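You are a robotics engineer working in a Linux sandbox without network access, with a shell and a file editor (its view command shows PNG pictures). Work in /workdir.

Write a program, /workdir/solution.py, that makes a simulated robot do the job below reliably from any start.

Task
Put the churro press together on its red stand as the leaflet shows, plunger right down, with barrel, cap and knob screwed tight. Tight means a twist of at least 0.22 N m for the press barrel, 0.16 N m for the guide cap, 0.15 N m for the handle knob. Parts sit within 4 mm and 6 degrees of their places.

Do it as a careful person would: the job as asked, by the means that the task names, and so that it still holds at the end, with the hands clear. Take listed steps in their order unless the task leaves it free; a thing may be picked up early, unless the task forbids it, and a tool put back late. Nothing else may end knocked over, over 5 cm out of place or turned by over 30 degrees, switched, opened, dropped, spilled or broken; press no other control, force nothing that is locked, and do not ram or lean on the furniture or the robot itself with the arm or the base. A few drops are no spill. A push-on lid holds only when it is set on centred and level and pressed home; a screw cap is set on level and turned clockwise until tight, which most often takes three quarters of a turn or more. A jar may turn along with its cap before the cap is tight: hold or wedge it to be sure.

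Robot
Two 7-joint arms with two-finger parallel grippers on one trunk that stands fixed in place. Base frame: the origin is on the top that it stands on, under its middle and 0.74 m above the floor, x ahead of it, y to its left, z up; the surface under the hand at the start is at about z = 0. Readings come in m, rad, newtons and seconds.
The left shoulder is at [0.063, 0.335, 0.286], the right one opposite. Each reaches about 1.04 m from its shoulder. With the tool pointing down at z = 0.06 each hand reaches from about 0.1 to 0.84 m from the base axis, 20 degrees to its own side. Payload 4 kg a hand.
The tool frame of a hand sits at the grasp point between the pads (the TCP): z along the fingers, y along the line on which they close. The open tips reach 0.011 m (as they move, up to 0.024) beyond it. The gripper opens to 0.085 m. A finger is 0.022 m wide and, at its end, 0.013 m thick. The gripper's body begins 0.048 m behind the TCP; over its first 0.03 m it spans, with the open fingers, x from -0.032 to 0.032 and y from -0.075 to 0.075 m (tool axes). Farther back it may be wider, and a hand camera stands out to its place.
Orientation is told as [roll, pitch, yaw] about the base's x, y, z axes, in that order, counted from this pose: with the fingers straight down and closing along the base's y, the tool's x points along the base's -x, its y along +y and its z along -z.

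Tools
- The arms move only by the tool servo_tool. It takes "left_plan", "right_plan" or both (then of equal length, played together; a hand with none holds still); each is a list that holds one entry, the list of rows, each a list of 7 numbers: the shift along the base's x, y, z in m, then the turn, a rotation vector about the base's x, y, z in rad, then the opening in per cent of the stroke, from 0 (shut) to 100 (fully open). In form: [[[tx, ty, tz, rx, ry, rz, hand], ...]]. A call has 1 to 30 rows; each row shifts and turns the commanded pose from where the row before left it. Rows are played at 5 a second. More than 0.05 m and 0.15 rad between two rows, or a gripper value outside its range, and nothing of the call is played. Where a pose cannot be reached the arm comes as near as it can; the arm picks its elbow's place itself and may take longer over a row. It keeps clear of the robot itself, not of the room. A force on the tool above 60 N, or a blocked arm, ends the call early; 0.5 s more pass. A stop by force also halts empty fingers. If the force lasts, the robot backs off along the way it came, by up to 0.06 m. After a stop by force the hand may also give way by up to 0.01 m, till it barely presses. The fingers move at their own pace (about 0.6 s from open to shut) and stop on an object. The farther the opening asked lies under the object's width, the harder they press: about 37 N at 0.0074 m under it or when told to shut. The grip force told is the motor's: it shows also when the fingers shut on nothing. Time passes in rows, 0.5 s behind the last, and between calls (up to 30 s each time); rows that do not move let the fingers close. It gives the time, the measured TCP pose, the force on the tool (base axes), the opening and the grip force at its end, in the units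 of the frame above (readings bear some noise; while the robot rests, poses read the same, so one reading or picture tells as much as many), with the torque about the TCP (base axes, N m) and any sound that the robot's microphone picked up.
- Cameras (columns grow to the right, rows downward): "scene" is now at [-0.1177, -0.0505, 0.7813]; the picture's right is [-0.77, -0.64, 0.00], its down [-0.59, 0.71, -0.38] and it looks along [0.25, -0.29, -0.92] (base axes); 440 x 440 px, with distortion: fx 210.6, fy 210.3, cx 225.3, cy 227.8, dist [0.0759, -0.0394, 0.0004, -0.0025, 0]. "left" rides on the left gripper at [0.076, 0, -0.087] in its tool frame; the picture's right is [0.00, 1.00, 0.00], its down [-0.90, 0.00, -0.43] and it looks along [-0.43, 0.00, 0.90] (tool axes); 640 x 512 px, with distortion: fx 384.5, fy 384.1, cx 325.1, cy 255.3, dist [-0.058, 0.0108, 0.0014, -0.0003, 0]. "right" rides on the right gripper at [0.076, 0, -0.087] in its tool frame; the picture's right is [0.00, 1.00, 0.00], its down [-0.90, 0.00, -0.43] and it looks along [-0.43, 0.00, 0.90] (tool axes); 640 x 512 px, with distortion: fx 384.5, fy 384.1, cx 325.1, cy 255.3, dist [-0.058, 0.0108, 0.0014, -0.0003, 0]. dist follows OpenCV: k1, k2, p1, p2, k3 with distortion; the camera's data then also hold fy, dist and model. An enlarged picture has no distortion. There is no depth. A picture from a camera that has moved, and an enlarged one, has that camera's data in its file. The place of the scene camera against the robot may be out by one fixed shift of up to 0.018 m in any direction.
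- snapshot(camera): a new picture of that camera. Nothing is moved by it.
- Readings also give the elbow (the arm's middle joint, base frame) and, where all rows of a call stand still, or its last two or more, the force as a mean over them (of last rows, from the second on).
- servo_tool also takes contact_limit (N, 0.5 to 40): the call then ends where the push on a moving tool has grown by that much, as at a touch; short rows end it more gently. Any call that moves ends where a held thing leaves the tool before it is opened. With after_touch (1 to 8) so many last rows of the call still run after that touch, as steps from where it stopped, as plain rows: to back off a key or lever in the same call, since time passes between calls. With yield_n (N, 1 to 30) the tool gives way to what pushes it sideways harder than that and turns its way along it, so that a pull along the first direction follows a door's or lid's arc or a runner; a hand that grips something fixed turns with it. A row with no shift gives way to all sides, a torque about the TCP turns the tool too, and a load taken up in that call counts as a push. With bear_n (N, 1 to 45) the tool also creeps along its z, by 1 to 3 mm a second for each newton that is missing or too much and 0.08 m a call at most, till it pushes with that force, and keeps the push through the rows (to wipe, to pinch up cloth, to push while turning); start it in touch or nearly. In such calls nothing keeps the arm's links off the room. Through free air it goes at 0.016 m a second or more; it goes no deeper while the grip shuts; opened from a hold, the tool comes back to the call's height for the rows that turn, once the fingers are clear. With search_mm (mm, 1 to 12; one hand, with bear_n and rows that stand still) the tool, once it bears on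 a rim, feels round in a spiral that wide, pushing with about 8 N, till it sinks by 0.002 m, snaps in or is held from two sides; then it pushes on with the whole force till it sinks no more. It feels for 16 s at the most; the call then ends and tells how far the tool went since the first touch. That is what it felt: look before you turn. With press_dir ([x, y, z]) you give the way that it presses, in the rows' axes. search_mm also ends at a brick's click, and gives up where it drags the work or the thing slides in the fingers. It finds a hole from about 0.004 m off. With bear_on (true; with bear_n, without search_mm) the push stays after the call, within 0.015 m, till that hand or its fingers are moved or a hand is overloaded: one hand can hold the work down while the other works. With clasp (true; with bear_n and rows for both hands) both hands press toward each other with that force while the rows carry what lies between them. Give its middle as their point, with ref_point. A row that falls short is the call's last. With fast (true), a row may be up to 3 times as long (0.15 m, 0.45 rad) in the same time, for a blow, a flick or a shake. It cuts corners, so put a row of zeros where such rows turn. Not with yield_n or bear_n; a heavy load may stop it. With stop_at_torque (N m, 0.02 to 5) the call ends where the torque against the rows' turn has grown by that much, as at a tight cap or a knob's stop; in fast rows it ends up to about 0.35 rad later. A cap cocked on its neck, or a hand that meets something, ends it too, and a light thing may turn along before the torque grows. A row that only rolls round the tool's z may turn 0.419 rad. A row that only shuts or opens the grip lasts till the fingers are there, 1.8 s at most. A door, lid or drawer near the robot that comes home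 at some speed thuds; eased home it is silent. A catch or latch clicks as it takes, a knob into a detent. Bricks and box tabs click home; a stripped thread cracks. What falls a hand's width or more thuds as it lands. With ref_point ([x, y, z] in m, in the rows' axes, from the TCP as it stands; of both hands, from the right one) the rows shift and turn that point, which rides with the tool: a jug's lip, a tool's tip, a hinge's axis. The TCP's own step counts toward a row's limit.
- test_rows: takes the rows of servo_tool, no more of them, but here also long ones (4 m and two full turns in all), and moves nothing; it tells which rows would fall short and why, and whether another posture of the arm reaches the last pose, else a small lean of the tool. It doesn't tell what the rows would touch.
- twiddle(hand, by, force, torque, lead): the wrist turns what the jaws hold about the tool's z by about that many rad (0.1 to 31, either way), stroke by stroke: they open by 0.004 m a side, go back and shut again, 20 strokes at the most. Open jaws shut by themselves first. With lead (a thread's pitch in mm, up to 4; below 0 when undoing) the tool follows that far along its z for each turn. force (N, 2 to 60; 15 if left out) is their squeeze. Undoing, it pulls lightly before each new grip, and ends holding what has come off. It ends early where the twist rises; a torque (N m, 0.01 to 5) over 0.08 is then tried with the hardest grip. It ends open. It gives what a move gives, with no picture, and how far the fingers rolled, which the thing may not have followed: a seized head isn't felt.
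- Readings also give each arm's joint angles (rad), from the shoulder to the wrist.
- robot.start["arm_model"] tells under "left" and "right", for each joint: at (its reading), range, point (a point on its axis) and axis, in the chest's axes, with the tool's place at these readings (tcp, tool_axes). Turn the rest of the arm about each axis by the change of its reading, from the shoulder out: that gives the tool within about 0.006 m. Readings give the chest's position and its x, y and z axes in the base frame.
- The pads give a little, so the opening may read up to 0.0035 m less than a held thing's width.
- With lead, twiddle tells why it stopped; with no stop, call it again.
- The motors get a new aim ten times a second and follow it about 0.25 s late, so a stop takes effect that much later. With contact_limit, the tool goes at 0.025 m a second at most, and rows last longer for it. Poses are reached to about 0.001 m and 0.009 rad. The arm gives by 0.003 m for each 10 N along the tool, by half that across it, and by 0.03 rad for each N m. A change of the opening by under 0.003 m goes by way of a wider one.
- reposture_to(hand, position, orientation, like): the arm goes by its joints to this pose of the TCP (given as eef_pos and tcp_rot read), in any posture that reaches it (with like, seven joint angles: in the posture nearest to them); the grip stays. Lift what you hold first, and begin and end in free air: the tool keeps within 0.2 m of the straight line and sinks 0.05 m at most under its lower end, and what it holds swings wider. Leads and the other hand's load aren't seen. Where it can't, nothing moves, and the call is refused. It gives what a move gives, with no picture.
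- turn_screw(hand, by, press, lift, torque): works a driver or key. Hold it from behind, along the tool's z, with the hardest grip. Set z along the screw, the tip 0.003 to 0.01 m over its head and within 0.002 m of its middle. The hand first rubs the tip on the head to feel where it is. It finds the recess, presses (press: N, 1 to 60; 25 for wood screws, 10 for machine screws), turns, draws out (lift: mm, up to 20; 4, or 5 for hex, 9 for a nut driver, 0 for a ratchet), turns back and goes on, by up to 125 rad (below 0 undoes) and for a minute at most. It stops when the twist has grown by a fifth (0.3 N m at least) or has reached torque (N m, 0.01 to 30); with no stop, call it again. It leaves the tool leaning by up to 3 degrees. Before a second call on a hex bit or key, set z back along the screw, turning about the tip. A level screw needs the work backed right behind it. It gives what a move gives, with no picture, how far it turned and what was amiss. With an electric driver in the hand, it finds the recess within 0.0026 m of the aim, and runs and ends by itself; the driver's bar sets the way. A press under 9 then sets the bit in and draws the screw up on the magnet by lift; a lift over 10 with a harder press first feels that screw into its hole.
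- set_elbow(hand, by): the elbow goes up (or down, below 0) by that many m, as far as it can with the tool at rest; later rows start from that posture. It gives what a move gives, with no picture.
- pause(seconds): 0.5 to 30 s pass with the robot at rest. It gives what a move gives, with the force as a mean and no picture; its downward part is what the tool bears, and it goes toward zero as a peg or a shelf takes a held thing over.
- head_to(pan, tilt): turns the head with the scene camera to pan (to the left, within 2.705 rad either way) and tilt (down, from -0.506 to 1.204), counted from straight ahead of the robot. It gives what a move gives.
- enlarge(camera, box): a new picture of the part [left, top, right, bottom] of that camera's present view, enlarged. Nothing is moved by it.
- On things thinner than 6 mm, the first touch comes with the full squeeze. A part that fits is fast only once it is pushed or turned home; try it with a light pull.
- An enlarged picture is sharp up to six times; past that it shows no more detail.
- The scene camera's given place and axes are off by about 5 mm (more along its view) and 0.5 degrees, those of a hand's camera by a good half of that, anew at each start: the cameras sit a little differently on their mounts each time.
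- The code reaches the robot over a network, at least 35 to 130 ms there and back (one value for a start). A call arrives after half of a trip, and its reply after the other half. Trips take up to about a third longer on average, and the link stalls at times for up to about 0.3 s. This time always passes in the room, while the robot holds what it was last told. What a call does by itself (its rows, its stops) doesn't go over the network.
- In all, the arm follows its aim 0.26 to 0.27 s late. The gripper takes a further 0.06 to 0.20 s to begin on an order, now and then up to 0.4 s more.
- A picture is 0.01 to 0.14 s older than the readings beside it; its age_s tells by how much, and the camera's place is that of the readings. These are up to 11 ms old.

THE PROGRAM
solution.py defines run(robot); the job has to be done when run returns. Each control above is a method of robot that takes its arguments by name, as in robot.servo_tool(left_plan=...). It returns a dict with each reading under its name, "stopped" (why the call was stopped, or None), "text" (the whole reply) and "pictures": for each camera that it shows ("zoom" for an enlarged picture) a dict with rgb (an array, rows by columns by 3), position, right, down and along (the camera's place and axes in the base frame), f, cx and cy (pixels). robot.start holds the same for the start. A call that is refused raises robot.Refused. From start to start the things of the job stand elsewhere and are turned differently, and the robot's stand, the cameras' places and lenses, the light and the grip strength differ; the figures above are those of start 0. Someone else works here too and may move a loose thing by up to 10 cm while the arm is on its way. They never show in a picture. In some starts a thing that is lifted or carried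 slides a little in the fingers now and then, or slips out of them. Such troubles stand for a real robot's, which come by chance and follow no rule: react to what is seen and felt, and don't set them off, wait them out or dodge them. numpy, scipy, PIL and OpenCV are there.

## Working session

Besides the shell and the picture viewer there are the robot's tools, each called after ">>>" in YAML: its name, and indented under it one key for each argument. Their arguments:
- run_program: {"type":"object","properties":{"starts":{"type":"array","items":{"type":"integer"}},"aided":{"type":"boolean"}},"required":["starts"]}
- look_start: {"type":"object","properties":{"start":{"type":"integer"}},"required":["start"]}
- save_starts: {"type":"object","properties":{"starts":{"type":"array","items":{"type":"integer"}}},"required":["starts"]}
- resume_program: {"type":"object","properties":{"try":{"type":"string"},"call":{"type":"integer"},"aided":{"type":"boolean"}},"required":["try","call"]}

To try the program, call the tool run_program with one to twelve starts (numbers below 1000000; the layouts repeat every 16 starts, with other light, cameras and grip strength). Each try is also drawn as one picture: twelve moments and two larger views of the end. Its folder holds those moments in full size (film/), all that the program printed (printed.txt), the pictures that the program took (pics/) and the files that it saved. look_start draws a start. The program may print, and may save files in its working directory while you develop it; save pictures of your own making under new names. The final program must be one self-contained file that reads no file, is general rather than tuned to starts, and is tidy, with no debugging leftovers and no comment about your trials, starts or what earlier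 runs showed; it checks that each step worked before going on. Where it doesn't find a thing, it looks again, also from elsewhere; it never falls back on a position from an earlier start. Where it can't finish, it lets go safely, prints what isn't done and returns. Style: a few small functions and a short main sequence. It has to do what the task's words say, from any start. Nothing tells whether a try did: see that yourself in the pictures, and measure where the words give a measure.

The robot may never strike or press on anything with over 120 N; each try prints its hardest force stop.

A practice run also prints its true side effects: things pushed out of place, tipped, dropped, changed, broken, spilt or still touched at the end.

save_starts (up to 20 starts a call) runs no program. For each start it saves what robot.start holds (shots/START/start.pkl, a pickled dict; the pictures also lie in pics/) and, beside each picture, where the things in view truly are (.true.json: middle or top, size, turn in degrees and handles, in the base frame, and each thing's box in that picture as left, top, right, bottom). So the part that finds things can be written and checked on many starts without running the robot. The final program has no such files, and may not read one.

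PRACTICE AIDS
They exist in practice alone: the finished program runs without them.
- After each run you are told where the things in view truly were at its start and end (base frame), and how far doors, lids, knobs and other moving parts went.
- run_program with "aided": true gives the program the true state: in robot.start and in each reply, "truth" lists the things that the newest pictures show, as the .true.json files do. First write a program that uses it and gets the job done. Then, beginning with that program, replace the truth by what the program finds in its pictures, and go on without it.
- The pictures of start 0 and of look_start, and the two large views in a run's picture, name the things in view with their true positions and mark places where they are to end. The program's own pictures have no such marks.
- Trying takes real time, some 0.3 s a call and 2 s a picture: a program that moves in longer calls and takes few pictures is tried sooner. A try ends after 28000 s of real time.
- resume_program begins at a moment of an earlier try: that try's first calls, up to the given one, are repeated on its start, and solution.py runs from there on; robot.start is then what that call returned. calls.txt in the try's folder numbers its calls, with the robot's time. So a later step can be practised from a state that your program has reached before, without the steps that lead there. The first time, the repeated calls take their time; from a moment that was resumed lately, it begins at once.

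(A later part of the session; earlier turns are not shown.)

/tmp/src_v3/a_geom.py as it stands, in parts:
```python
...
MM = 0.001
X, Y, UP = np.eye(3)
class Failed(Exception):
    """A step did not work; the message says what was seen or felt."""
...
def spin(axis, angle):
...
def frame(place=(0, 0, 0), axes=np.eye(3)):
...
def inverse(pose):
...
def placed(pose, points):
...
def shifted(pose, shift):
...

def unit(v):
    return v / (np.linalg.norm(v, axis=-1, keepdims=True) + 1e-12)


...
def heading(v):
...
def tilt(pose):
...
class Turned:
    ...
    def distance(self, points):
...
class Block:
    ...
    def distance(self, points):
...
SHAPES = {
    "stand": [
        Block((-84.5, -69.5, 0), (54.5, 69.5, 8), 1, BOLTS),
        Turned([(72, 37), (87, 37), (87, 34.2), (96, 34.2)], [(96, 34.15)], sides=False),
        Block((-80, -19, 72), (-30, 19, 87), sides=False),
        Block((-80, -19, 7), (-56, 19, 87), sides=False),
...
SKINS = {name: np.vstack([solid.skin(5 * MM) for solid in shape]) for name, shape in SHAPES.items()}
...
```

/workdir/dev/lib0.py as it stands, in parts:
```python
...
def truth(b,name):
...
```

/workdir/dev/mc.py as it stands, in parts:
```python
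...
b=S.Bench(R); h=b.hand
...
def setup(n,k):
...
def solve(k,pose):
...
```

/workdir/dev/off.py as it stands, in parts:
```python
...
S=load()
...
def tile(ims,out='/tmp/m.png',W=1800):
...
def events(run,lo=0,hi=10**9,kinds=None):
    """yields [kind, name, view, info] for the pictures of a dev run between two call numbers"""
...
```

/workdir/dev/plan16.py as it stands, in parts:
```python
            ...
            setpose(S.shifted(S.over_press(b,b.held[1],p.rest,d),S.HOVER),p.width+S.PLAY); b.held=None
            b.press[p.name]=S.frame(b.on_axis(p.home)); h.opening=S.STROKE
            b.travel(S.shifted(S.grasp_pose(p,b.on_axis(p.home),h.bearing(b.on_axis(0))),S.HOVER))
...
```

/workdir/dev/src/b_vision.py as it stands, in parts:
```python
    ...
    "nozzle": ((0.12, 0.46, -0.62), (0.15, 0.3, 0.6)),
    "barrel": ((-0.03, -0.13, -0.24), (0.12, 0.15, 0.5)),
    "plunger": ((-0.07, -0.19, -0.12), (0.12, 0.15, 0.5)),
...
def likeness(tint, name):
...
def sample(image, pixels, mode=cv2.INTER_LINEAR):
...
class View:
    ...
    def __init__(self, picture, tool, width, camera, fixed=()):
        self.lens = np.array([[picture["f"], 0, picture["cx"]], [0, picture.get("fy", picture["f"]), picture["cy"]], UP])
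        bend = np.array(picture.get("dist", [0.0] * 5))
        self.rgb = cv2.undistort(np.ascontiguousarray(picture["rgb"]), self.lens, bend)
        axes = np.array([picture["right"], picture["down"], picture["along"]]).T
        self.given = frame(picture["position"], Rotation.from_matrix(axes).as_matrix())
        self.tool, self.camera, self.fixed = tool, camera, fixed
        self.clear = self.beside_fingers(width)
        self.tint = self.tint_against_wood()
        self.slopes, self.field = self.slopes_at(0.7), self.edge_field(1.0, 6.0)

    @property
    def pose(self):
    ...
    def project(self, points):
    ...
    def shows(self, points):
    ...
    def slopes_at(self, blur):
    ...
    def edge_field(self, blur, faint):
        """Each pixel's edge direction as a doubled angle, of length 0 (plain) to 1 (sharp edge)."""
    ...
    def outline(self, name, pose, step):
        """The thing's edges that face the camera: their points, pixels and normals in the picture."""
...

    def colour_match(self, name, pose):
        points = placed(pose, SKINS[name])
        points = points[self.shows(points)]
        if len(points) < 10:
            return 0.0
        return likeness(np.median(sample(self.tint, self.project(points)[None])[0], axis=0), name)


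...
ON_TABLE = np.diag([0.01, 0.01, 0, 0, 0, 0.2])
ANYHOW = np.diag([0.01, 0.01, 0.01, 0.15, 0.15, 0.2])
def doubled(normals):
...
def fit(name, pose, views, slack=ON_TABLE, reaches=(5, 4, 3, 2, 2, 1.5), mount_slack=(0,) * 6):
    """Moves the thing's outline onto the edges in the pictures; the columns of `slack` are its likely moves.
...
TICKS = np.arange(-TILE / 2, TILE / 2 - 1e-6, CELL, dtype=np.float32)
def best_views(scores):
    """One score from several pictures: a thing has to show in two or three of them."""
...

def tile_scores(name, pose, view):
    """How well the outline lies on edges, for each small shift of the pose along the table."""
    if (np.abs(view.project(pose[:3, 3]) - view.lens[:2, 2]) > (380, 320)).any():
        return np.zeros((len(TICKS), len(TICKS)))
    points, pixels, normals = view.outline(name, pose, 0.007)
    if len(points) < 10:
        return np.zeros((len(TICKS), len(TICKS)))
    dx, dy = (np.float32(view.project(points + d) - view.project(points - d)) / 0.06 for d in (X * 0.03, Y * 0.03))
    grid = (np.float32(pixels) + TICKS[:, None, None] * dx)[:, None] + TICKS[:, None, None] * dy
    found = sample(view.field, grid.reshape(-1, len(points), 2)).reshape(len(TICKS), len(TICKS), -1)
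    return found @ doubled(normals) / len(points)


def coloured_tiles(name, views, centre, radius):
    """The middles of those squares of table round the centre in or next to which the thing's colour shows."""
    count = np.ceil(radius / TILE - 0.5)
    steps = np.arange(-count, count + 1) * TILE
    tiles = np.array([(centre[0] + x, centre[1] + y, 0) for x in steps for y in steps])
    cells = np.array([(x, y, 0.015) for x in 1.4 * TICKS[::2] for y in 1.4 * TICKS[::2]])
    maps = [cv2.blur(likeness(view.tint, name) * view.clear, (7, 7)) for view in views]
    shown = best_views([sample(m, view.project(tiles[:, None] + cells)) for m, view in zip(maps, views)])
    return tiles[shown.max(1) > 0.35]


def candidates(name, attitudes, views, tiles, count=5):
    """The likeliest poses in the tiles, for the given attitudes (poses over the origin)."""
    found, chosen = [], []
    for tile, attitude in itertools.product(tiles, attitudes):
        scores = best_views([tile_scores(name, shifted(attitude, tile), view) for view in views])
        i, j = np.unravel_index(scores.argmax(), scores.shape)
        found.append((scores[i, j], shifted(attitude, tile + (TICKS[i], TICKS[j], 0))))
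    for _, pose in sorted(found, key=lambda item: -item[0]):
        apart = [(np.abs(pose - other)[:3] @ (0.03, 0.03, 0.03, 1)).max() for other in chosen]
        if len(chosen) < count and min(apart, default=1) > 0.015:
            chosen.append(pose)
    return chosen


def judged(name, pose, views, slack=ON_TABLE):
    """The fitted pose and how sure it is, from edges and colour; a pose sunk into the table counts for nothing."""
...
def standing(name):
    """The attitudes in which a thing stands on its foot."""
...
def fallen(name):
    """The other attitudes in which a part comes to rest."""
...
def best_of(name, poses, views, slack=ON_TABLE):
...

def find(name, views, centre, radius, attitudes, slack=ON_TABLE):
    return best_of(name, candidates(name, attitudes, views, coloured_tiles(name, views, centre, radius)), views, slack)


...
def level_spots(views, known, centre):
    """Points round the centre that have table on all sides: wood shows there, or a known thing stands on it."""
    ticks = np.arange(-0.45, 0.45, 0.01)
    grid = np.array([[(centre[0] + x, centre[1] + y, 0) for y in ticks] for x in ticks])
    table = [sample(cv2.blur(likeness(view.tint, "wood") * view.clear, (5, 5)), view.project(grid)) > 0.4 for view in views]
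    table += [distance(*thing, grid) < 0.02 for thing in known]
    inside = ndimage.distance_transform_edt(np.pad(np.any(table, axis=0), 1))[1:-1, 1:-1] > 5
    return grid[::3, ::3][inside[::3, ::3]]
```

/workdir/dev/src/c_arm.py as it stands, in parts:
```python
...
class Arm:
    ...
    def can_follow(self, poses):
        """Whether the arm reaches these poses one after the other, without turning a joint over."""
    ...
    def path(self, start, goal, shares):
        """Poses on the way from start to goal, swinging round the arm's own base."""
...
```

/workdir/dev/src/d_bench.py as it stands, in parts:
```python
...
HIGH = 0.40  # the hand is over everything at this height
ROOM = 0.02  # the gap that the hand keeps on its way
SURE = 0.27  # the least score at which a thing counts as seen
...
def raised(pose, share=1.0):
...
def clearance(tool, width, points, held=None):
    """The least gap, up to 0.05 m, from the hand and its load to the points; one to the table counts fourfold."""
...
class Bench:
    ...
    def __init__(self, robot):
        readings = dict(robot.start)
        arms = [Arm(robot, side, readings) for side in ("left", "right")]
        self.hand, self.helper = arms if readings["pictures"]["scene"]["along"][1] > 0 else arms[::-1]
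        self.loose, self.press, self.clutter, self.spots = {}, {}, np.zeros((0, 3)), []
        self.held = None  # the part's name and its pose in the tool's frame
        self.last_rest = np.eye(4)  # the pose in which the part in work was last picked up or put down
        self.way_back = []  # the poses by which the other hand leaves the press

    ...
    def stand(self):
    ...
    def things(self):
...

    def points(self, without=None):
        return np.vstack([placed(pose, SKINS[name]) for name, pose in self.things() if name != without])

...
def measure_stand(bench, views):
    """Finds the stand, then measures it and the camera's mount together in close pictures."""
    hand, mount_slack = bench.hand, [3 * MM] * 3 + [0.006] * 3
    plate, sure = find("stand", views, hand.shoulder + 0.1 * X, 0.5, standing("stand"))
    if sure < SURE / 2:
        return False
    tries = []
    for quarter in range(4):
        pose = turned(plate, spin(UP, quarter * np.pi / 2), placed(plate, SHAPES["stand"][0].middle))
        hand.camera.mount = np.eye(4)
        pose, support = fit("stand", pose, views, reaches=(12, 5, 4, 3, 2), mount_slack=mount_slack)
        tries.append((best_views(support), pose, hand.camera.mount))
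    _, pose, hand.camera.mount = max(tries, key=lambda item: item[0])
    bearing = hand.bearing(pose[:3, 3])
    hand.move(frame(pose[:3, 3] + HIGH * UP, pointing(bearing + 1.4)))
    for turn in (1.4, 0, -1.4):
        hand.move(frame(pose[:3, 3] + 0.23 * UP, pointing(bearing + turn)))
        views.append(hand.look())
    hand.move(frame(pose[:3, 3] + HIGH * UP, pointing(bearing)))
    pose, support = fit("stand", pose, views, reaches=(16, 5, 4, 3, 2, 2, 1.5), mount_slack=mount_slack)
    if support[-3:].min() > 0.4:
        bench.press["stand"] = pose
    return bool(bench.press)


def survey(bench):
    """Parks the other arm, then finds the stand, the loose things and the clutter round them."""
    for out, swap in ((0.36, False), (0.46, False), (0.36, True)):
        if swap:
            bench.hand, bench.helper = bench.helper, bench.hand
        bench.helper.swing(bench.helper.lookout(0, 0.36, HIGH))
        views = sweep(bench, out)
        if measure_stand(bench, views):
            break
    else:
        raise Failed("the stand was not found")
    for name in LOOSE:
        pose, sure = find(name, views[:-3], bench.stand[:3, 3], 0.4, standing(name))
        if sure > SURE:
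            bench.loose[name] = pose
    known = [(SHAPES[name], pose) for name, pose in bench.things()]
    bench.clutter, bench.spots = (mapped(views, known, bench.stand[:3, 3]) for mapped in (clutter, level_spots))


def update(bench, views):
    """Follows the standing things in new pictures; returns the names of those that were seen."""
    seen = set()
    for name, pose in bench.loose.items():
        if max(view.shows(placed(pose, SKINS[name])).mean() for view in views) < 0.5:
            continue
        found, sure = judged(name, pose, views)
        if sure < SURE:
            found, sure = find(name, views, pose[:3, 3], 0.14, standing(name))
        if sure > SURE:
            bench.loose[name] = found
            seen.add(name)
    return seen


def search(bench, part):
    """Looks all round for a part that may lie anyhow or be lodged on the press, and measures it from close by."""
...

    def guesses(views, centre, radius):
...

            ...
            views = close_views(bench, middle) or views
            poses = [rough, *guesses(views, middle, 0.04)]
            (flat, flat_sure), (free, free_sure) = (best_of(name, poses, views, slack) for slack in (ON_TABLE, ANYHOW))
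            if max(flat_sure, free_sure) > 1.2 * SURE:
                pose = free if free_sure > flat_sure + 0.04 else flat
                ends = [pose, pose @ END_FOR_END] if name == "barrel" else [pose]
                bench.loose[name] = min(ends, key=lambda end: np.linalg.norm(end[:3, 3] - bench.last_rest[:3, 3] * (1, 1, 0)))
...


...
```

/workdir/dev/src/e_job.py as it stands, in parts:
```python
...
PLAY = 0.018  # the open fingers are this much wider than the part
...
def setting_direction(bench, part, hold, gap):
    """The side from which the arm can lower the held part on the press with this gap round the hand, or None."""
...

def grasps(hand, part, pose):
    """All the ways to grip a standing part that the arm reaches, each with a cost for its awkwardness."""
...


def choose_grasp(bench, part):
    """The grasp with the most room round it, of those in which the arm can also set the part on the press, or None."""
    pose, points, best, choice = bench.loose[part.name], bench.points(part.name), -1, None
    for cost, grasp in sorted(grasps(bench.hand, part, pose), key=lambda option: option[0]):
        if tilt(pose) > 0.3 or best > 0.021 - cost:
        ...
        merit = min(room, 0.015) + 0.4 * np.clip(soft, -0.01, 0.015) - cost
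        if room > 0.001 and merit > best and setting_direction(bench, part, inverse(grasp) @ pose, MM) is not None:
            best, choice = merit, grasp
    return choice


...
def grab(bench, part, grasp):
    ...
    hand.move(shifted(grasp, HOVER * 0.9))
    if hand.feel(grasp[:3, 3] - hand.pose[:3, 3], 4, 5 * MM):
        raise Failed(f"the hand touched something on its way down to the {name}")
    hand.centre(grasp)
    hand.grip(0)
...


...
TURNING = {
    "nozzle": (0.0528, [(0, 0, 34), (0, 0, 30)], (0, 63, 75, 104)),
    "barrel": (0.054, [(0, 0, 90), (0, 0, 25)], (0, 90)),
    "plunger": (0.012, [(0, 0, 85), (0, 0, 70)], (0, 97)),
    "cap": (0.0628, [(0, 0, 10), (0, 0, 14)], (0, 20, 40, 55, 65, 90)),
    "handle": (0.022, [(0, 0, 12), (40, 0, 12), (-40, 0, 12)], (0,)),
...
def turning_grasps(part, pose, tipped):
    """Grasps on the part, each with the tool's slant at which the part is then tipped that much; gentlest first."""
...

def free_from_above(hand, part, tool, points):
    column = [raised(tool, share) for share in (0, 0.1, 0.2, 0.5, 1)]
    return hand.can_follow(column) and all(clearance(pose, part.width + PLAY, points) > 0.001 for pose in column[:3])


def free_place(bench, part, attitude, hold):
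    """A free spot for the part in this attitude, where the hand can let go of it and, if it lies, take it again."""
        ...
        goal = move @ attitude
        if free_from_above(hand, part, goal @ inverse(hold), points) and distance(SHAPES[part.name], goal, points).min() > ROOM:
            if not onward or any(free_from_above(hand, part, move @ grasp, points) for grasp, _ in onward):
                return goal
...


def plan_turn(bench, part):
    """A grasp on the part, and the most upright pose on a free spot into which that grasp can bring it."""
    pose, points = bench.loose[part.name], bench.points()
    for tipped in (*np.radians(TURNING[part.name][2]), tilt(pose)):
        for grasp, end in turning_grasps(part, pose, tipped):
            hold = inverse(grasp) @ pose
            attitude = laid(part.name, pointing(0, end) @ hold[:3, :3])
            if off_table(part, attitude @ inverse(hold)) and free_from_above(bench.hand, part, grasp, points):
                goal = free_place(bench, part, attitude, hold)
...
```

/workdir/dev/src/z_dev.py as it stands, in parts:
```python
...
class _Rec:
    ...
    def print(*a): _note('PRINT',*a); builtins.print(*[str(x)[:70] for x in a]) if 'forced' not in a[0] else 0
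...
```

```bash
cd /workdir && cat > /tmp/t20.py <<'E'
import sys; sys.path.insert(0,'/workdir/dev')
from off import *
np.set_printoptions(suppress=True,precision=2,linewidth=200)
V=[e[2] for e in events('025_start120',61,124)]
pose=S.frame([.0979,-.2233,.0099],S.spin(S.UP,np.radians(-114))@S.spin(S.X,np.radians(63)))
print(np.degrees(pose[:2,2]))
ims=[]
for v in V:
    q=S.placed(pose,S.SKINS['nozzle']); sh=v.shows(q)
    if sh.mean()>0.3:
        t=np.median(S.sample(v.tint,v.project(q[sh])[None])[0],axis=0)
        m=cv2.blur(S.likeness(v.tint,'nozzle')*v.clear,(7,7))
        print(v.i,v.tool[:2,3],round(sh.mean(),2),t,round(v.colour_match('nozzle',pose),2),'map',S.sample(m,v.project(q[sh])[None]).max().round(2),S.fit('nozzle',pose,[v])[1])
        c=v.project(q.mean(0)); ims.append(cv2.resize(cv2.getRectSubPix(v.rgb,(110,110),(float(c[0]),float(c[1]))),None,fx=2,fy=2))
    else: print(v.i,v.tool[:2,3],'hidden',round(sh.mean(),2))
tile(ims,W=1400)
E
(ulimit -v 3000000; OMP_NUM_THREADS=1 timeout 200 python3 /tmp/t20.py)
```

```text
[-46.64  20.76]
66 [-0.06 -0.67] 1.0 [-0.16 -0.32  0.05] 0.0 map 0.01 [0.06]
69 [ 0.16 -0.68] 1.0 [-0.14 -0.34  0.06] 0.0 map 0.69 [0.14]
72 [ 0.34 -0.55] 1.0 [ 0.1   0.35 -0.36] 0.85 map 0.91 [0.43]
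75 [ 0.42 -0.34] 1.0 [ 0.09  0.41 -0.52] 0.96 map 0.9 [0.45]
78 [ 0.36 -0.13] 1.0 [ 0.08  0.4  -0.58] 0.94 map 0.89 [0.4]
81 [0.18 0.01] 1.0 [ 0.07  0.32 -0.35] 0.75 map 0.91 [0.47]
87 [-0.1  -0.76] 1.0 [-0.16 -0.32  0.02] 0.0 map 0.01 [0.04]
90 [ 0.16 -0.78] 1.0 [-0.16 -0.34  0.14] 0.0 map 0.53 [0.12]
93 [ 0.39 -0.65] 1.0 [ 0.12  0.27 -0.48] 0.8 map 0.93 [0.42]
96 [ 0.51 -0.42] 1.0 [ 0.1   0.36 -0.51] 0.92 map 0.88 [0.51]
99 [ 0.49 -0.16] 1.0 [ 0.09  0.4  -0.65] 0.96 map 0.91 [0.43]
102 [0.32 0.05] 1.0 [ 0.08  0.4  -0.47] 0.92 map 0.91 [0.35]
108 [-0.13 -0.86] 0.59 [-0.16 -0.32  0.09] 0.0 map 0.01 [0.05]
111 [ 0.16 -0.88] 0.52 [-0.16 -0.34  0.13] 0.0 map 0.32 [0.1]
114 [ 0.42 -0.76] 0.95 [ 0.17  0.19 -0.53] 0.62 map 0.91 [0.33]
117 [ 0.59 -0.52] 1.0 [ 0.09  0.22 -0.42] 0.68 map 0.84 [0.41]
120 [ 0.61 -0.23] 1.0 [ 0.09  0.4  -0.5 ] 0.94 map 0.85 [0.5]
123 [0.49 0.03] 1.0 [ 0.08  0.38 -0.47] 0.91 map 0.92 [0.46]
```

View /tmp/m.png

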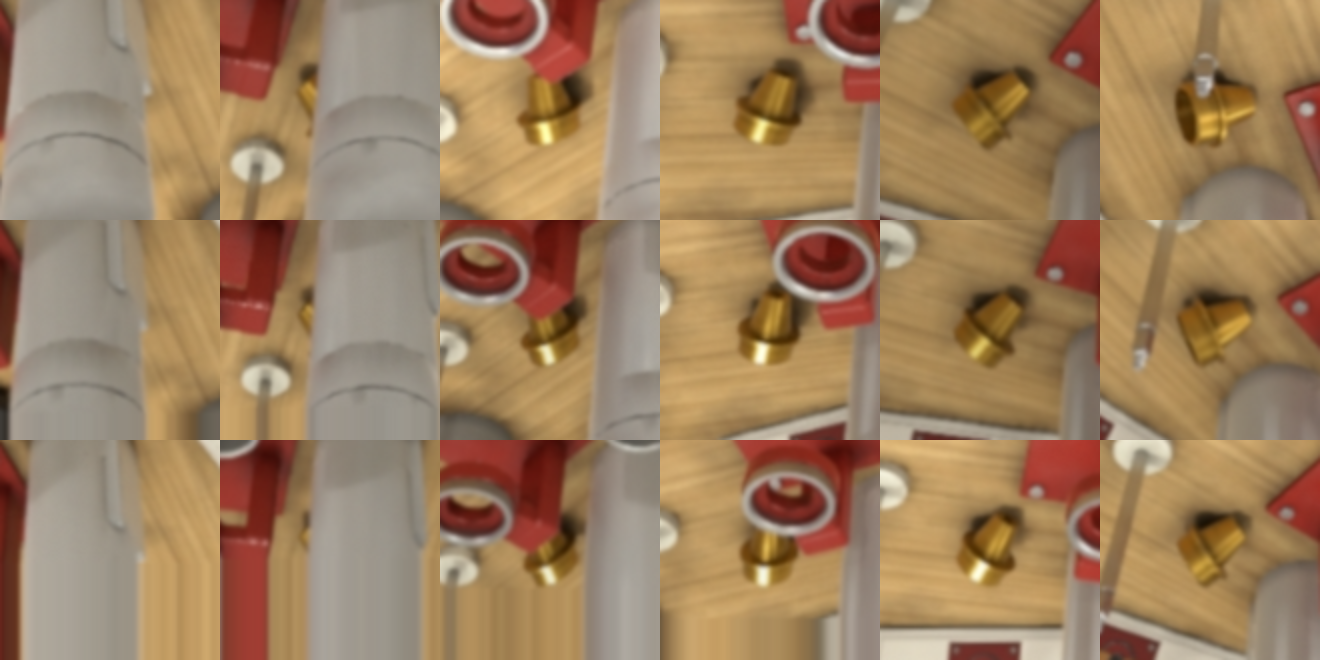

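```bash
cd /workdir && cat > /tmp/t21.py <<'E'
import sys; sys.path.insert(0,'/workdir/dev')
from off import *
np.set_printoptions(suppress=True,precision=3,linewidth=200)
V=[e[2] for e in events('025_start120',64,82)]
st=V[0].stand
for v in V: v.fixed=[(S.SHAPES['stand'],st)]
att=S.standing('nozzle')+S.fallen('nozzle')
tiles=S.coloured_tiles('nozzle',V,st[:3,3],0.5); print(tiles[:,:2].tolist().__len__(), tiles[:,:2].round(2).tolist())
t=time.time()
res=[]
for tile in tiles:
    best=[]
    for a in att:
        sc=S.best_views([S.tile_scores('nozzle',S.shifted(a,tile),v) for v in V]); i,j=np.unravel_index(sc.argmax(),sc.shape)
        best.append((round(float(sc[i,j]),3),(tile+(S.TICKS[i],S.TICKS[j],0))[:2].round(3).tolist(),round(np.degrees(S.tilt(a))),round(np.degrees(S.heading(a[:3,0])))))
    print(sorted(best)[::-1][:2])
print(time.time()-t)
E
(ulimit -v 3000000; OMP_NUM_THREADS=1 timeout 200 python3 /tmp/t21.py)
```

```text
18 [[0.02, -0.3], [0.02, -0.2], [0.02, -0.11], [0.11, -0.3], [0.11, -0.2], [0.11, -0.11], [0.21, -0.49], [0.21, -0.4], [0.21, 0.08], [0.3, -0.49], [0.3, -0.4], [0.3, -0.3], [0.3, -0.2], [0.3, 0.18], [0.4, -0.49], [0.4, -0.4], [0.4, -0.3], [0.4, -0.2]]
[(0.223, [-0.032, -0.316], 104, -84), (0.216, [-0.016, -0.288], 63, -84)]
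[(0.245, [-0.016, -0.244], 63, -84), (0.218, [0.06, -0.208], 104, 72)]
[(0.185, [0.06, -0.068], 104, 72), (0.181, [0.016, -0.068], 0, 0)]
[(0.496, [0.152, -0.3], 104, -72), (0.493, [0.152, -0.3], 180, 0)]
[(0.38, [0.076, -0.212], 63, -120), (0.378, [0.076, -0.212], 104, -120)]
[(0.489, [0.116, -0.112], 180, 0), (0.324, [0.116, -0.112], 63, 132)]
[(0.25, [0.196, -0.484], 180, 0), (0.186, [0.204, -0.488], 0, 0)]
[(0.364, [0.212, -0.364], 104, -12), (0.358, [0.212, -0.364], 104, 0)]
[(0.32, [0.208, 0.068], 0, 0), (0.259, [0.208, 0.064], 180, 0)]
[(0.309, [0.312, -0.448], 104, 84), (0.295, [0.312, -0.448], 104, 96)]
[(0.344, [0.312, -0.44], 104, 84), (0.333, [0.312, -0.44], 104, 96)]
[(0.306, [0.344, -0.344], 63, -120), (0.301, [0.348, -0.332], 63, -108)]
[(0.302, [0.256, -0.252], 104, 96), (0.298, [0.264, -0.236], 104, 108)]
[(0.177, [0.312, 0.132], 104, 84), (0.152, [0.268, 0.148], 63, 180)]
[(0.157, [0.412, -0.512], 104, 96), (0.149, [0.412, -0.512], 104, 84)]
[(0.203, [0.376, -0.356], 63, 84), (0.172, [0.376, -0.352], 63, 96)]
[(0.298, [0.352, -0.284], 104, 60), (0.287, [0.352, -0.284], 104, 72)]
[(0.165, [0.396, -0.232], 104, 72), (0.16, [0.388, -0.244], 104, 84)]
7.578420400619507
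```

```bash
cd /workdir/dev/src && python3 - <<'E'
def sub(f,a,b):
    s=open(f).read(); assert s.count(a)==1,(f,a,s.count(a)); open(f,'w').write(s.replace(a,b))
sub('b_vision.py','''        self.slopes, self.field = self.slopes_at(0.7), self.edge_field(1.0, 6.0)
''','''        self.slopes, self.field = self.slopes_at(0.7), self.edge_field(1.0, 6.0)
        self.colours = {}
''')
sub('b_vision.py','''    def colour_match(self, name, pose):''','''    def colour_map(self, name):
        if name not in self.colours:
            self.colours[name] = cv2.blur(likeness(self.tint, name) * self.clear, (7, 7))
        return self.colours[name]

    def colour_match(self, name, pose):''')
sub('b_vision.py','''def tile_scores(name, pose, view):
    """How well the outline lies on edges, for each small shift of the pose along the table."""''','''def swept(view, image, points):
    """The image's values at the points, for each small shift of them along the table."""
    dx, dy = (np.float32(view.project(points + d) - view.project(points - d)) / 0.06 for d in (X * 0.03, Y * 0.03))
    grid = (np.float32(view.project(points)) + TICKS[:, None, None] * dx)[:, None] + TICKS[:, None, None] * dy
    return sample(image, grid.reshape(-1, len(points), 2)).reshape(len(TICKS), len(TICKS), -1)


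def tile_scores(name, pose, view):
    """How well the outline lies on edges and round the thing's colour, for each small shift of the pose."""''')
sub('b_vision.py','''    points, pixels, normals = view.outline(name, pose, 0.007)
    if len(points) < 10:
        return np.zeros((len(TICKS), len(TICKS)))
    dx, dy = (np.float32(view.project(points + d) - view.project(points - d)) / 0.06 for d in (X * 0.03, Y * 0.03))
    grid = (np.float32(pixels) + TICKS[:, None, None] * dx)[:, None] + TICKS[:, None, None] * dy
    found = sample(view.field, grid.reshape(-1, len(points), 2)).reshape(len(TICKS), len(TICKS), -1)
    return found @ doubled(normals) / len(points)
''','''    points, _, normals = view.outline(name, pose, 0.007)
    if len(points) < 10:
        return np.zeros((len(TICKS), len(TICKS)))
    colour = swept(view, view.colour_map(name), placed(pose, SKINS[name][:: len(SKINS[name]) // 23])).mean(-1)
    return swept(view, view.field, points) @ doubled(normals) / len(points) * np.sqrt(np.abs(colour))
''')
sub('b_vision.py','''    maps = [cv2.blur(likeness(view.tint, name) * view.clear, (7, 7)) for view in views]
    shown = best_views([sample(m, view.project(tiles[:, None] + cells)) for m, view in zip(maps, views)])''','''    shown = best_views([sample(view.colour_map(name), view.project(tiles[:, None] + cells)) for view in views])''')
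sub('b_vision.py','''    table = [sample(cv2.blur(likeness(view.tint, "wood") * view.clear, (5, 5)), view.project(grid)) > 0.4 for view in views]''','''    table = [sample(view.colour_map("wood"), view.project(grid)) > 0.4 for view in views]''')
sub('b_vision.py','''    "barrel": ((-0.03, -0.13, -0.24), (0.12, 0.15, 0.5)),''','''    "barrel": ((-0.06, -0.19, -0.2), (0.12, 0.15, 0.5)),''')
sub('b_vision.py','''        apart = [(np.abs(pose - other)[:3] @ (0.03, 0.03, 0.03, 1)).max() for other in chosen]
        if len(chosen) < count and min(apart, default=1) > 0.015:
''','''        if len(chosen) < count and differs(pose, chosen):
''')
sub('a_geom.py','''def unit(v):''','''def differs(pose, others):
    return all((np.abs(pose - other)[:3] @ (0.03, 0.03, 0.03, 1)).max() > 0.015 for other in others)


def unit(v):''')
sub('b_vision.py','''def find(name, views, centre, radius, attitudes, slack=ON_TABLE):
    return best_of(name, candidates(name, attitudes, views, coloured_tiles(name, views, centre, radius)), views, slack)
''','''def resting(name, poses, views):
    """The best fit with the thing flat on the table, unless one that leans on something is clearly better."""
    flat, free = (best_of(name, poses, views, slack) for slack in (ON_TABLE, ANYHOW))
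    return free if free[1] > flat[1] + 0.04 else flat


def find(name, views, centre, radius):
    """The pose of a thing that stands on its foot within the radius, and how sure it is."""
    return best_of(name, candidates(name, standing(name), views, coloured_tiles(name, views, centre, radius)), views)
''')
sub('d_bench.py','''find("stand", views, hand.shoulder + 0.1 * X, 0.5, standing("stand"))''','''find("stand", views, hand.shoulder + 0.1 * X, 0.5)''')
sub('d_bench.py','''find(name, views[:-3], bench.stand[:3, 3], 0.4, standing(name))''','''find(name, views[:-3], bench.stand[:3, 3], 0.4)''')
sub('d_bench.py','''find(name, views, pose[:3, 3], 0.14, standing(name))''','''find(name, views, pose[:3, 3], 0.14)''')
sub('d_bench.py','''            poses = [rough, *guesses(views, middle, 0.04)]
            (flat, flat_sure), (free, free_sure) = (best_of(name, poses, views, slack) for slack in (ON_TABLE, ANYHOW))
            if max(flat_sure, free_sure) > 1.2 * SURE:
                pose = free if free_sure > flat_sure + 0.04 else flat
''','''            pose, sure = resting(name, [rough, *guesses(views, middle, 0.04)], views)
            if sure > 1.2 * SURE:
''')
E
cat > /tmp/t22.py <<'E'
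# survey check on logs: find + resting
import sys; sys.path.insert(0,'/workdir/dev')
from off import *
np.set_printoptions(suppress=True,precision=3,linewidth=200)
for run in sys.argv[1:]:
    V=[e[2] for e in events(run,0,31)]; st=V[0].stand; T={}
    for v in V:
        for a,t in v.truth.items(): T.setdefault(a,t)
    t0=time.time(); p,s=S.find('stand',V[:6],np.array([.163,-.335,.28]),0.5); line=f'{run[4:]} stand {s:.2f} {1e3*np.linalg.norm(S.placed(p,S.SHAPES["stand"][0].middle)-S.placed(st,S.SHAPES["stand"][0].middle)):.0f}'
    for name in S.LOOSE:
        p,s=S.find(name,V[:-3],st[:3,3],0.4); q,u=S.judged(name,p,V[:-3],S.ANYHOW)
        line+=f' |{name[:3]} {s:.2f} {u-s:+.2f} e{1e3*np.linalg.norm(S.placed(p,S.SKINS[name].mean(0))[:2]-T[name]["centre"][:2]):.0f} t{np.degrees(S.tilt(q)):.0f}'
    print(line,round(time.time()-t0),flush=True); del V
E
cd /workdir; (ulimit -v 3000000; export OMP_NUM_THREADS=1; timeout 560 python3 /tmp/t22.py 025_start11{2,3,4,5,6,8} > /tmp/a.txt 2>&1 & timeout 560 python3 /tmp/t22.py 025_start1{19,17,20,21,22,23} > /tmp/b.txt 2>&1; wait); cat /tmp/a.txt /tmp/b.txt
```

```text
start112 stand 0.70 0 |noz 0.51 -0.00 e1 t1 |bar 0.53 +0.01 e0 t0 |plu 0.56 -0.00 e1 t0 |cap 0.57 +0.01 e1 t1 |han 0.62 +0.01 e1 t2 |kno 0.57 +0.02 e1 t2 |res 0.63 +0.00 e1 t0 15
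start113 stand 0.69 0 |noz 0.60 +0.00 e0 t1 |bar 0.61 +0.00 e0 t0 |plu 0.60 +0.00 e0 t0 |cap 0.61 -0.00 e0 t1 |han 0.65 +0.01 e0 t1 |kno 0.55 +0.00 e0 t0 |res 0.61 -0.00 e0 t1 15
start114 stand 0.72 0 |noz 0.62 -0.00 e0 t0 |bar 0.57 +0.00 e0 t0 |plu 0.62 +0.01 e0 t0 |cap 0.61 +0.00 e0 t1 |han 0.66 -0.01 e1 t1 |kno 0.57 +0.00 e1 t1 |res 0.66 -0.00 e0 t0 15
start115 stand 0.70 0 |noz 0.63 -0.00 e1 t0 |bar 0.61 -0.00 e1 t0 |plu 0.61 +0.01 e0 t0 |cap 0.68 -0.00 e1 t1 |han 0.58 +0.01 e1 t2 |kno 0.62 +0.01 e1 t1 |res 0.67 +0.01 e1 t0 15
start116 stand 0.66 0 |noz 0.58 -0.00 e0 t0 |bar 0.55 +0.01 e0 t0 |plu 0.62 -0.00 e0 t0 |cap 0.66 +0.00 e0 t1 |han 0.61 -0.01 e0 t1 |kno 0.50 -0.00 e0 t1 |res 0.65 +0.00 e1 t1 15
start118 stand 0.71 0 |noz 0.55 +0.08 e2 t9 |bar 0.60 -0.00 e0 t0 |plu 0.61 +0.00 e1 t0 |cap 0.64 +0.00 e1 t1 |han 0.61 +0.01 e1 t4 |kno 0.65 -0.01 e1 t1 |res 0.63 +0.00 e0 t0 14
start119 stand 0.68 0 |noz 0.57 -0.00 e1 t2 |bar 0.56 +0.00 e1 t0 |plu 0.55 +0.01 e1 t0 |cap 0.62 -0.00 e1 t0 |han 0.54 +0.03 e2 t10 |kno 0.54 -0.00 e1 t2 |res 0.65 +0.00 e1 t1 15
start117 stand 0.63 0 |noz 0.54 +0.01 e1 t1 |bar 0.50 +0.01 e1 t0 |plu 0.58 -0.00 e2 t0 |cap 0.61 +0.00 e1 t1 |han 0.43 -0.43 e1 t19 |kno 0.53 -0.00 e1 t1 |res 0.60 -0.00 e1 t0 15
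start120 stand 0.72 0 |noz 0.52 +0.00 e1 t0 |bar 0.54 -0.00 e0 t0 |plu 0.58 -0.01 e1 t0 |cap 0.60 +0.01 e0 t1 |han 0.56 +0.01 e1 t2 |kno 0.56 +0.00 e1 t2 |res 0.66 -0.00 e1 t0 16
start121 stand 0.64 0 |noz 0.54 -0.00 e1 t1 |bar 0.59 +0.00 e0 t0 |plu 0.64 +0.00 e0 t0 |cap 0.66 -0.00 e1 t0 |han 0.61 +0.02 e1 t3 |kno 0.59 -0.00 e0 t0 |res 0.63 +0.01 e0 t1 15
start122 stand 0.72 0 |noz 0.50 -0.00 e1 t2 |bar 0.53 +0.01 e0 t0 |plu 0.58 -0.00 e1 t0 |cap 0.60 +0.00 e1 t0 |han 0.47 +0.02 e0 t6 |kno 0.56 +0.01 e1 t3 |res 0.65 +0.00 e0 t0 15
start123 stand 0.67 0 |noz 0.58 +0.00 e0 t0 |bar 0.59 +0.00 e0 t0 |plu 0.61 +0.00 e1 t0 |cap 0.64 +0.00 e0 t1 |han 0.54 +0.03 e0 t7 |kno 0.62 +0.00 e1 t1 |res 0.62 +0.02 e0 t1 15
```

```bash
cd /workdir/dev/src && python3 - <<'E'
def sub(f,a,b):
    s=open(f).read(); assert s.count(a)==1,(f,a,s.count(a)); open(f,'w').write(s.replace(a,b))
sub('b_vision.py','flat[1] + 0.04','flat[1] + 0.06')
sub('d_bench.py','''        if sure > SURE:
            bench.loose[name] = pose
    known''','''        if sure > SURE:
            bench.loose[name] = resting(name, [pose], views[:-3])[0]
    known''')
sub('d_bench.py','''        self.way_back = []''','''        self.blocked = []  # the grasps on the way to which the hand touched something
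        self.way_back = []''')
sub('e_job.py','''def free_from_above(hand, part, tool, points):
    column = [raised(tool, share) for share in (0, 0.1, 0.2, 0.5, 1)]
    return hand.can_follow(column) and all(clearance(pose, part.width + PLAY, points) > 0.001 for pose in column[:3])


''','')
sub('e_job.py','''def grasps(hand, part, pose):''','''def free_from_above(bench, part, tool, points):
    """Whether the open hand can come straight down to this pose from high over it."""
    rises = np.arange(0, HIGH - tool[2, 3], 0.025)
    gaps = (clearance(shifted(tool, rise * UP), part.width + PLAY, points) - min(rise / 10, 0.005) for rise in rises)
    reached = bench.hand.can_follow([raised(tool, share) for share in (0, 0.2, 0.5, 1)])
    return reached and differs(tool, bench.blocked) and all(gap > MM for gap in gaps)


def grasps(hand, part, pose):''')
sub('e_job.py','''        if room > 0.001 and merit > best and setting_direction(bench, part, inverse(grasp) @ pose, MM) is not None:
            best, choice = merit, grasp
''','''        if merit > best and free_from_above(bench, part, grasp, points):
            if setting_direction(bench, part, inverse(grasp) @ pose, MM) is not None:
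                best, choice = merit, grasp
''')
sub('e_job.py','''5 * MM):
        raise Failed(f"the hand touched''','''5 * MM):
        bench.blocked.append(grasp)
        raise Failed(f"the hand touched''')
sub('e_job.py','''        if free_from_above(hand, part, goal @ inverse(hold), points) and distance(SHAPES[part.name], goal, points).min() > ROOM:
            if not onward or any(free_from_above(hand, part, move @ grasp, points) for grasp, _ in onward):''','''        if free_from_above(bench, part, goal @ inverse(hold), points) and distance(SHAPES[part.name], goal, points).min() > ROOM:
            if not onward or any(free_from_above(bench, part, move @ grasp, points) for grasp, _ in onward):''')
sub('e_job.py','''    pose, points = bench.loose[part.name], bench.points()
    for tipped in (*np.radians(TURNING[part.name][2]), tilt(pose)):
''','''    pose, tilts = bench.loose[part.name], np.radians(TURNING[part.name][2])
    for points, tipped in itertools.product((np.vstack([bench.points(), bench.clutter]), bench.points()), (*tilts, tilt(pose))):
''')
sub('e_job.py','free_from_above(bench.hand, part, grasp, points)','free_from_above(bench, part, grasp, points)')
E
cat > /tmp/t23.py <<'E'
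import sys; sys.path.insert(0,'/workdir/dev')
from mc import *
def P_(xyz,yaw,t): return S.frame(np.array(xyz)/1e3,S.spin(S.UP,np.radians(yaw))@S.spin(S.X,np.radians(t)))
for n,k,pose in [(3,2,P_([31.9,-531.1,24.5],14,97)),(1,2,P_([-32,-474.2,24.5],-177,97)),(7,1,P_([215.2,-376.2,27],125,90)),(0,0,P_([216.6,-554.9,9.9],12,63)),(10,1,P_([63+54,-439+20,27],-70,90))]:
    setup(n,k); p=P[k]; b.loose[p.name]=pose
    if n==7: b.loose['rest']=S.frame([.311,-.404,0],S.spin(S.UP,np.radians(84)))
    q=S.replace(p,width=S.TURNING[p.name][0],grip=0.01); C=Counter()
    G=S.turning_grasps(q,pose,S.tilt(pose))
    for g,e in G:
        if not h.can_follow([S.raised(g,s) for s in (0,.2,.5,1)]): C['reach']+=1; continue
        bad=[nm for nm,po in b.things() if not S.free_from_above(b,q,g,S.placed(po,S.SKINS[nm]))]
        C[tuple(bad)]+=1
    t=time.time(); print(n,p.name,len(G),dict(C),solve(k,pose),round(time.time()-t,1))
E
cd /workdir; (ulimit -v 3000000; export OMP_NUM_THREADS=1; timeout 560 python3 /tmp/t23.py > /tmp/a.txt 2>&1 & timeout 400 python3 dev/plan16.py > /tmp/b.txt 2>&1; wait); cat /tmp/a.txt; cut -c1-215 /tmp/b.txt | sed 's/ d-0.0 0000//g; s/ d0.8 0000//'
```

```text
3 plunger 576 {('stand',): 71, 'reach': 420, ('plunger', 'stand'): 21, ('plunger', 'stand', 'barrel'): 17, ('plunger', 'stand', 'nozzle', 'barrel'): 37, ('plunger', 'barrel'): 3, ('plunger',): 6, ('plunger', 'nozzle', 'barrel'): 1} ([], False) 3.7
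1 plunger 576 {'reach': 575, ('plunger', 'stand', 'arm base'): 1} ([], False) 2.9
7 barrel 600 {'reach': 494, ('rest', 'stand'): 7, ('rest',): 6, ('stand',): 3, ('barrel', 'handle', 'rest'): 16, ('barrel', 'stand'): 15, ('barrel',): 23, ('barrel', 'rest', 'stand'): 1, ('barrel', 'rest', 'stand', 'nozzle'): 5, ('barrel', 'stand', 'nozzle'): 8, ('barrel', 'handle', 'rest', 'stand', 'nozzle'): 1, ('barrel', 'rest'): 11, ('barrel', 'handle'): 10} ([], False) 2.4
0 nozzle 588 {(): 237, 'reach': 313, ('nozzle',): 34, ('rest',): 4} ([63, 0], True) 1.0
10 barrel 600 {'reach': 595, ('barrel',): 5} ([], False) 1.7
 0 |noz r256 l16 t 60 c41 |bar r135 l22 t  0 c50 |plu r262 l 0 t  0 c50 |cap r294 l 0 t  0 c50 |han r262 l 0 t-38 c18 |kno r347 l16 t-135 c48 2.2
 1 |noz r381 l 0 t 30 c17 |bar r399 l 0 t  0 c50 |plu r152 l16 t 60 c27 |cap r257 l 0 t  0 c39 |han r144 l22 t-25 c18 |kno r307 l 0 t  0 c23 1.4
 2 |noz r292 l16 t 15 c37 |bar r195 l 8 t  0 c50 |plu r238 l 0 t  0 c50 |cap r310 l 0 t  0 c46 |han r285 l 8 t-70 c18 |kno r181 l16 t-30 c48 1.9
 3 |noz r467 l 0 t  0 c19 |bar r315 l 8 t 30 c48 |plu r137 l16 t 30 c50 |cap r 96 l34 t-45 c 8 |han r247 l 8 t-36 c18 |kno r166 l34 t 75 c15 1.6
 4 |noz r381 l 0 t-30 c23 |bar r406 l 0 t  0 c50 |plu r115 l22 t 30 c38 |cap r180 l16 t  0 c50 |han r313 l 0 t-47 c14 | 'NoneType' object is not subscriptable 1.
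 5 |noz r478 l 0 t  0 c30 |bar r394 l 8 t  0 c50 |plu r245 l16 t 60 c50 |cap r216 l 8 t-15 c41 |han r237 l34 t101 c17 |kno r130 l40 t 75 c14 d0.8 0000 1.8
 6 |noz r267 l28 t-45 c14 |bar r150 l16 t  0 c43 |plu r180 l 8 t  0 c50 |cap r292 l 0 t  0 c50 |han r304 l 0 t-71 c 7 |kno r235 l 8 t  0 c37 2.3
 7 |noz r208 l16 t  0 c15 |bar r136 l22 t  0 c50 |plu r105 l22 t  0 c37 |cap r328 l 0 t  0 c26 |han r270 l28 t 59 c14 |kno r183 l16 t  0 c15 1.7
 8 | 'NoneType' object is not subscriptable |bar r198 l 8 t  0 c50 |plu r225 l 0 t  0 c50 |cap r331 l 0 t  0 c50 |han r285 l 8 t 61 c18 |kno r254 l 0 t  0 c49 1.
 9 |noz r309 l 0 t  0 c26 |bar r409 l 0 t  0 c50 |plu r107 l22 t  0 c39 |cap r252 l 0 t  0 c42 |han r361 l 8 t 64 c11 | 'NoneType' object is not subscriptable 1.
10 |noz r278 l16 t  0 c40 |bar r108 l28 t  0 c49 |plu r113 l22 t-30 c36 |cap r316 l 0 t  0 c50 |han r366 l 0 t-45 c18 |kno r287 l 0 t  0 c49 1.7
11 |noz r512 l 0 t  0 c50 |bar r359 l 0 t  0 c50 |plu r106 l34 t 60 c16 |cap r156 l22 t-45 c50 |han r324 l 0 t-56 c18 |kno r247 l 8 t 30 c28 1.5
12 |noz r403 l 0 t  0 c20 |bar r325 l 8 t  0 c50 |plu r186 l16 t 45 c50 |cap r208 l 8 t  0 c50 |han r365 l 0 t-61 c18 |kno r151 l22 t  0 c18 1.5
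13 |noz r510 l 0 t  0 c50 |bar r339 l 0 t-30 c50 |plu r 97 l28 t 15 c26 |cap r334 l 0 t  0 c34 |han r204 l16 t 48 c18 |kno r188 l16 t  0 c33 1.5
14 |noz r101 l34 t-30 c11 |bar r172 l16 t  0 c50 |plu r232 l 0 t  0 c50 |cap r288 l 0 t  0 c35 |han r295 l 8 t-77 c18 |kno r244 l 8 t  0 c49 1.8
15 |noz r325 l16 t  0 c18 |bar r190 l 8 t  0 c50 |plu r200 l 8 t  0 c50 |cap r323 l 0 t  0 c20 |han r340 l 0 t-53 c16 |kno r270 l 0 t  0 c49 1.8
```

```bash
cd /workdir/dev/src && python3 - <<'E'
def sub(f,a,b):
    s=open(f).read(); assert s.count(a)==1,(f,a,s.count(a)); open(f,'w').write(s.replace(a,b))
s=open('e_job.py').read()
i=s.index('def free_from_above'); j=s.index('def grasps(hand')
s=s[:i]+'''def clear_above(part, tool, points):
    """Whether the open hand keeps off the points on its way straight down to this pose."""
    rises = np.arange(0, HIGH - tool[2, 3], 0.025)
    return all(clearance(shifted(tool, rise * UP), part.width + PLAY, points) > MM + min(rise / 10, 0.005) for rise in rises)


'''+s[j:]
open('e_job.py','w').write(s)
sub('e_job.py','''def free_place(bench''','''def free_from_above(bench, part, tool, points):
    reached = bench.hand.can_follow([raised(tool, share) for share in (0, 0.2, 0.5, 1)])
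    return reached and differs(tool, bench.blocked) and clear_above(part, tool, points)


def free_place(bench''')
sub('e_job.py','''        if merit > best and free_from_above(bench, part, grasp, points):
''','''        if room > MM and merit > best and differs(grasp, bench.blocked) and clear_above(part, grasp, press):
''')
sub('e_job.py','''    pose, points, best, choice = bench.loose[part.name], bench.points(part.name), -1, None
''','''    pose, points, press = bench.loose[part.name], bench.points(part.name), bench.points(*LOOSE_NAMES)
    best, choice = -1, None
'''.replace('bench.points(*LOOSE_NAMES)','bench.points("arm base", *bench.loose)'))
sub('d_bench.py','''    def points(self, without=None):
        return np.vstack([placed(pose, SKINS[name]) for name, pose in self.things() if name != without])''','''    def points(self, *without):
        return np.vstack([placed(pose, SKINS[name]) for name, pose in self.things() if name not in without])''')
E
cd /workdir; grep -n "S.frame(b.on_axis(p.home))" dev/plan16.py dev/mc.py | cut -c1-60; grep -h "placed handle True" runs/025_*/notes.txt | sed -E 's/.*yaw (-?[0-9]+) \{.*/\1/' | tr '\n' ' '; sed -i 's/b.press\[p.name\]=S.frame(b.on_axis(p.home))/b.press[p.name]=S.frame(b.on_axis(p.home),S.spin(S.UP,S.heading(b.stand[:3,0])-0.6))/' dev/plan16.py dev/mc.py; (ulimit -v 3000000; export OMP_NUM_THREADS=1;  timeout 400 python3 dev/plan16.py > /tmp/b.txt 2>&1; wait); cut -c1-225 /tmp/b.txt | sed 's/ d-0.0 0000//g; s/ d0.8 0000//' | sed -E 's/\|bar.*\|cap/|cap/'
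```

```text
dev/plan16.py:22:            b.press[p.name]=S.frame(b.on_ax
dev/mc.py:11:    for p in P[:k]: b.loose.pop(p.name); b.pres
145 -35 145 -34 -35 145  0 |noz r256 l16 t 60 c41 |cap r294 l 0 t  0 c50 |han r262 l 0 t-38 c18 |kno r347 l16 t-150 c48 2.1
 1 |noz r381 l 0 t 30 c17 |cap r257 l 0 t  0 c39 |han r144 l22 t-25 c18 |kno r307 l 0 t  0 c38 1.4
 2 |noz r292 l16 t 15 c37 |cap r310 l 0 t  0 c46 |han r285 l 8 t-70 c18 |kno r181 l16 t-30 c48 1.8
 3 |noz r467 l 0 t  0 c19 |cap r 96 l34 t  0 c35 |han r247 l 8 t-36 c18 |kno r166 l34 t 75 c15 1.4
 4 |noz r381 l 0 t-30 c23 |cap r180 l16 t  0 c50 |han r313 l 0 t-47 c14 |kno r 92 l34 t 30 c14 1.6
 5 |noz r478 l 0 t  0 c30 |cap r216 l 8 t-15 c41 |han r237 l34 t101 c17 |kno r130 l40 t 75 c14 d0.8 0000 1.9
 6 |noz r267 l28 t-45 c14 |cap r292 l 0 t  0 c50 |han r304 l 0 t-71 c 7 |kno r235 l 8 t  0 c37 2.2
 7 |noz r208 l16 t  0 c15 |cap r328 l 0 t  0 c26 |han r270 l28 t 59 c14 |kno r183 l16 t  0 c15 2.0
 8 |noz r 97 l40 t-60 c 3 |cap r331 l 0 t  0 c50 |han r285 l 8 t 61 c18 |kno r254 l 0 t  0 c49 1.3
 9 |noz r309 l 0 t  0 c26 |cap r252 l 0 t  0 c42 |han r361 l 8 t 64 c11 |kno r 92 l34 t 15 c23 1.8
10 |noz r278 l16 t  0 c40 |cap r316 l 0 t  0 c50 |han r366 l 0 t-45 c18 |kno r287 l 0 t  0 c49 1.6
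11 |noz r512 l 0 t  0 c50 |cap r156 l22 t-45 c50 |han r324 l 0 t-56 c18 |kno r247 l 8 t 15 c20 1.4
12 |noz r403 l 0 t  0 c20 |cap r208 l 8 t  0 c50 |han r365 l 0 t-61 c18 |kno r151 l22 t  0 c18 1.5
13 |noz r510 l 0 t  0 c50 |cap r334 l 0 t  0 c34 |han r204 l16 t 48 c18 |kno r188 l16 t  0 c33 1.4
14 |noz r101 l46 t-30 c17 |cap r288 l 0 t  0 c35 |han r295 l 8 t-77 c18 |kno r244 l 8 t  0 c49 1.7
15 |noz r325 l16 t  0 c18 |cap r323 l 0 t  0 c20 |han r340 l 0 t-53 c16 |kno r270 l 0 t  0 c49 1.6
```

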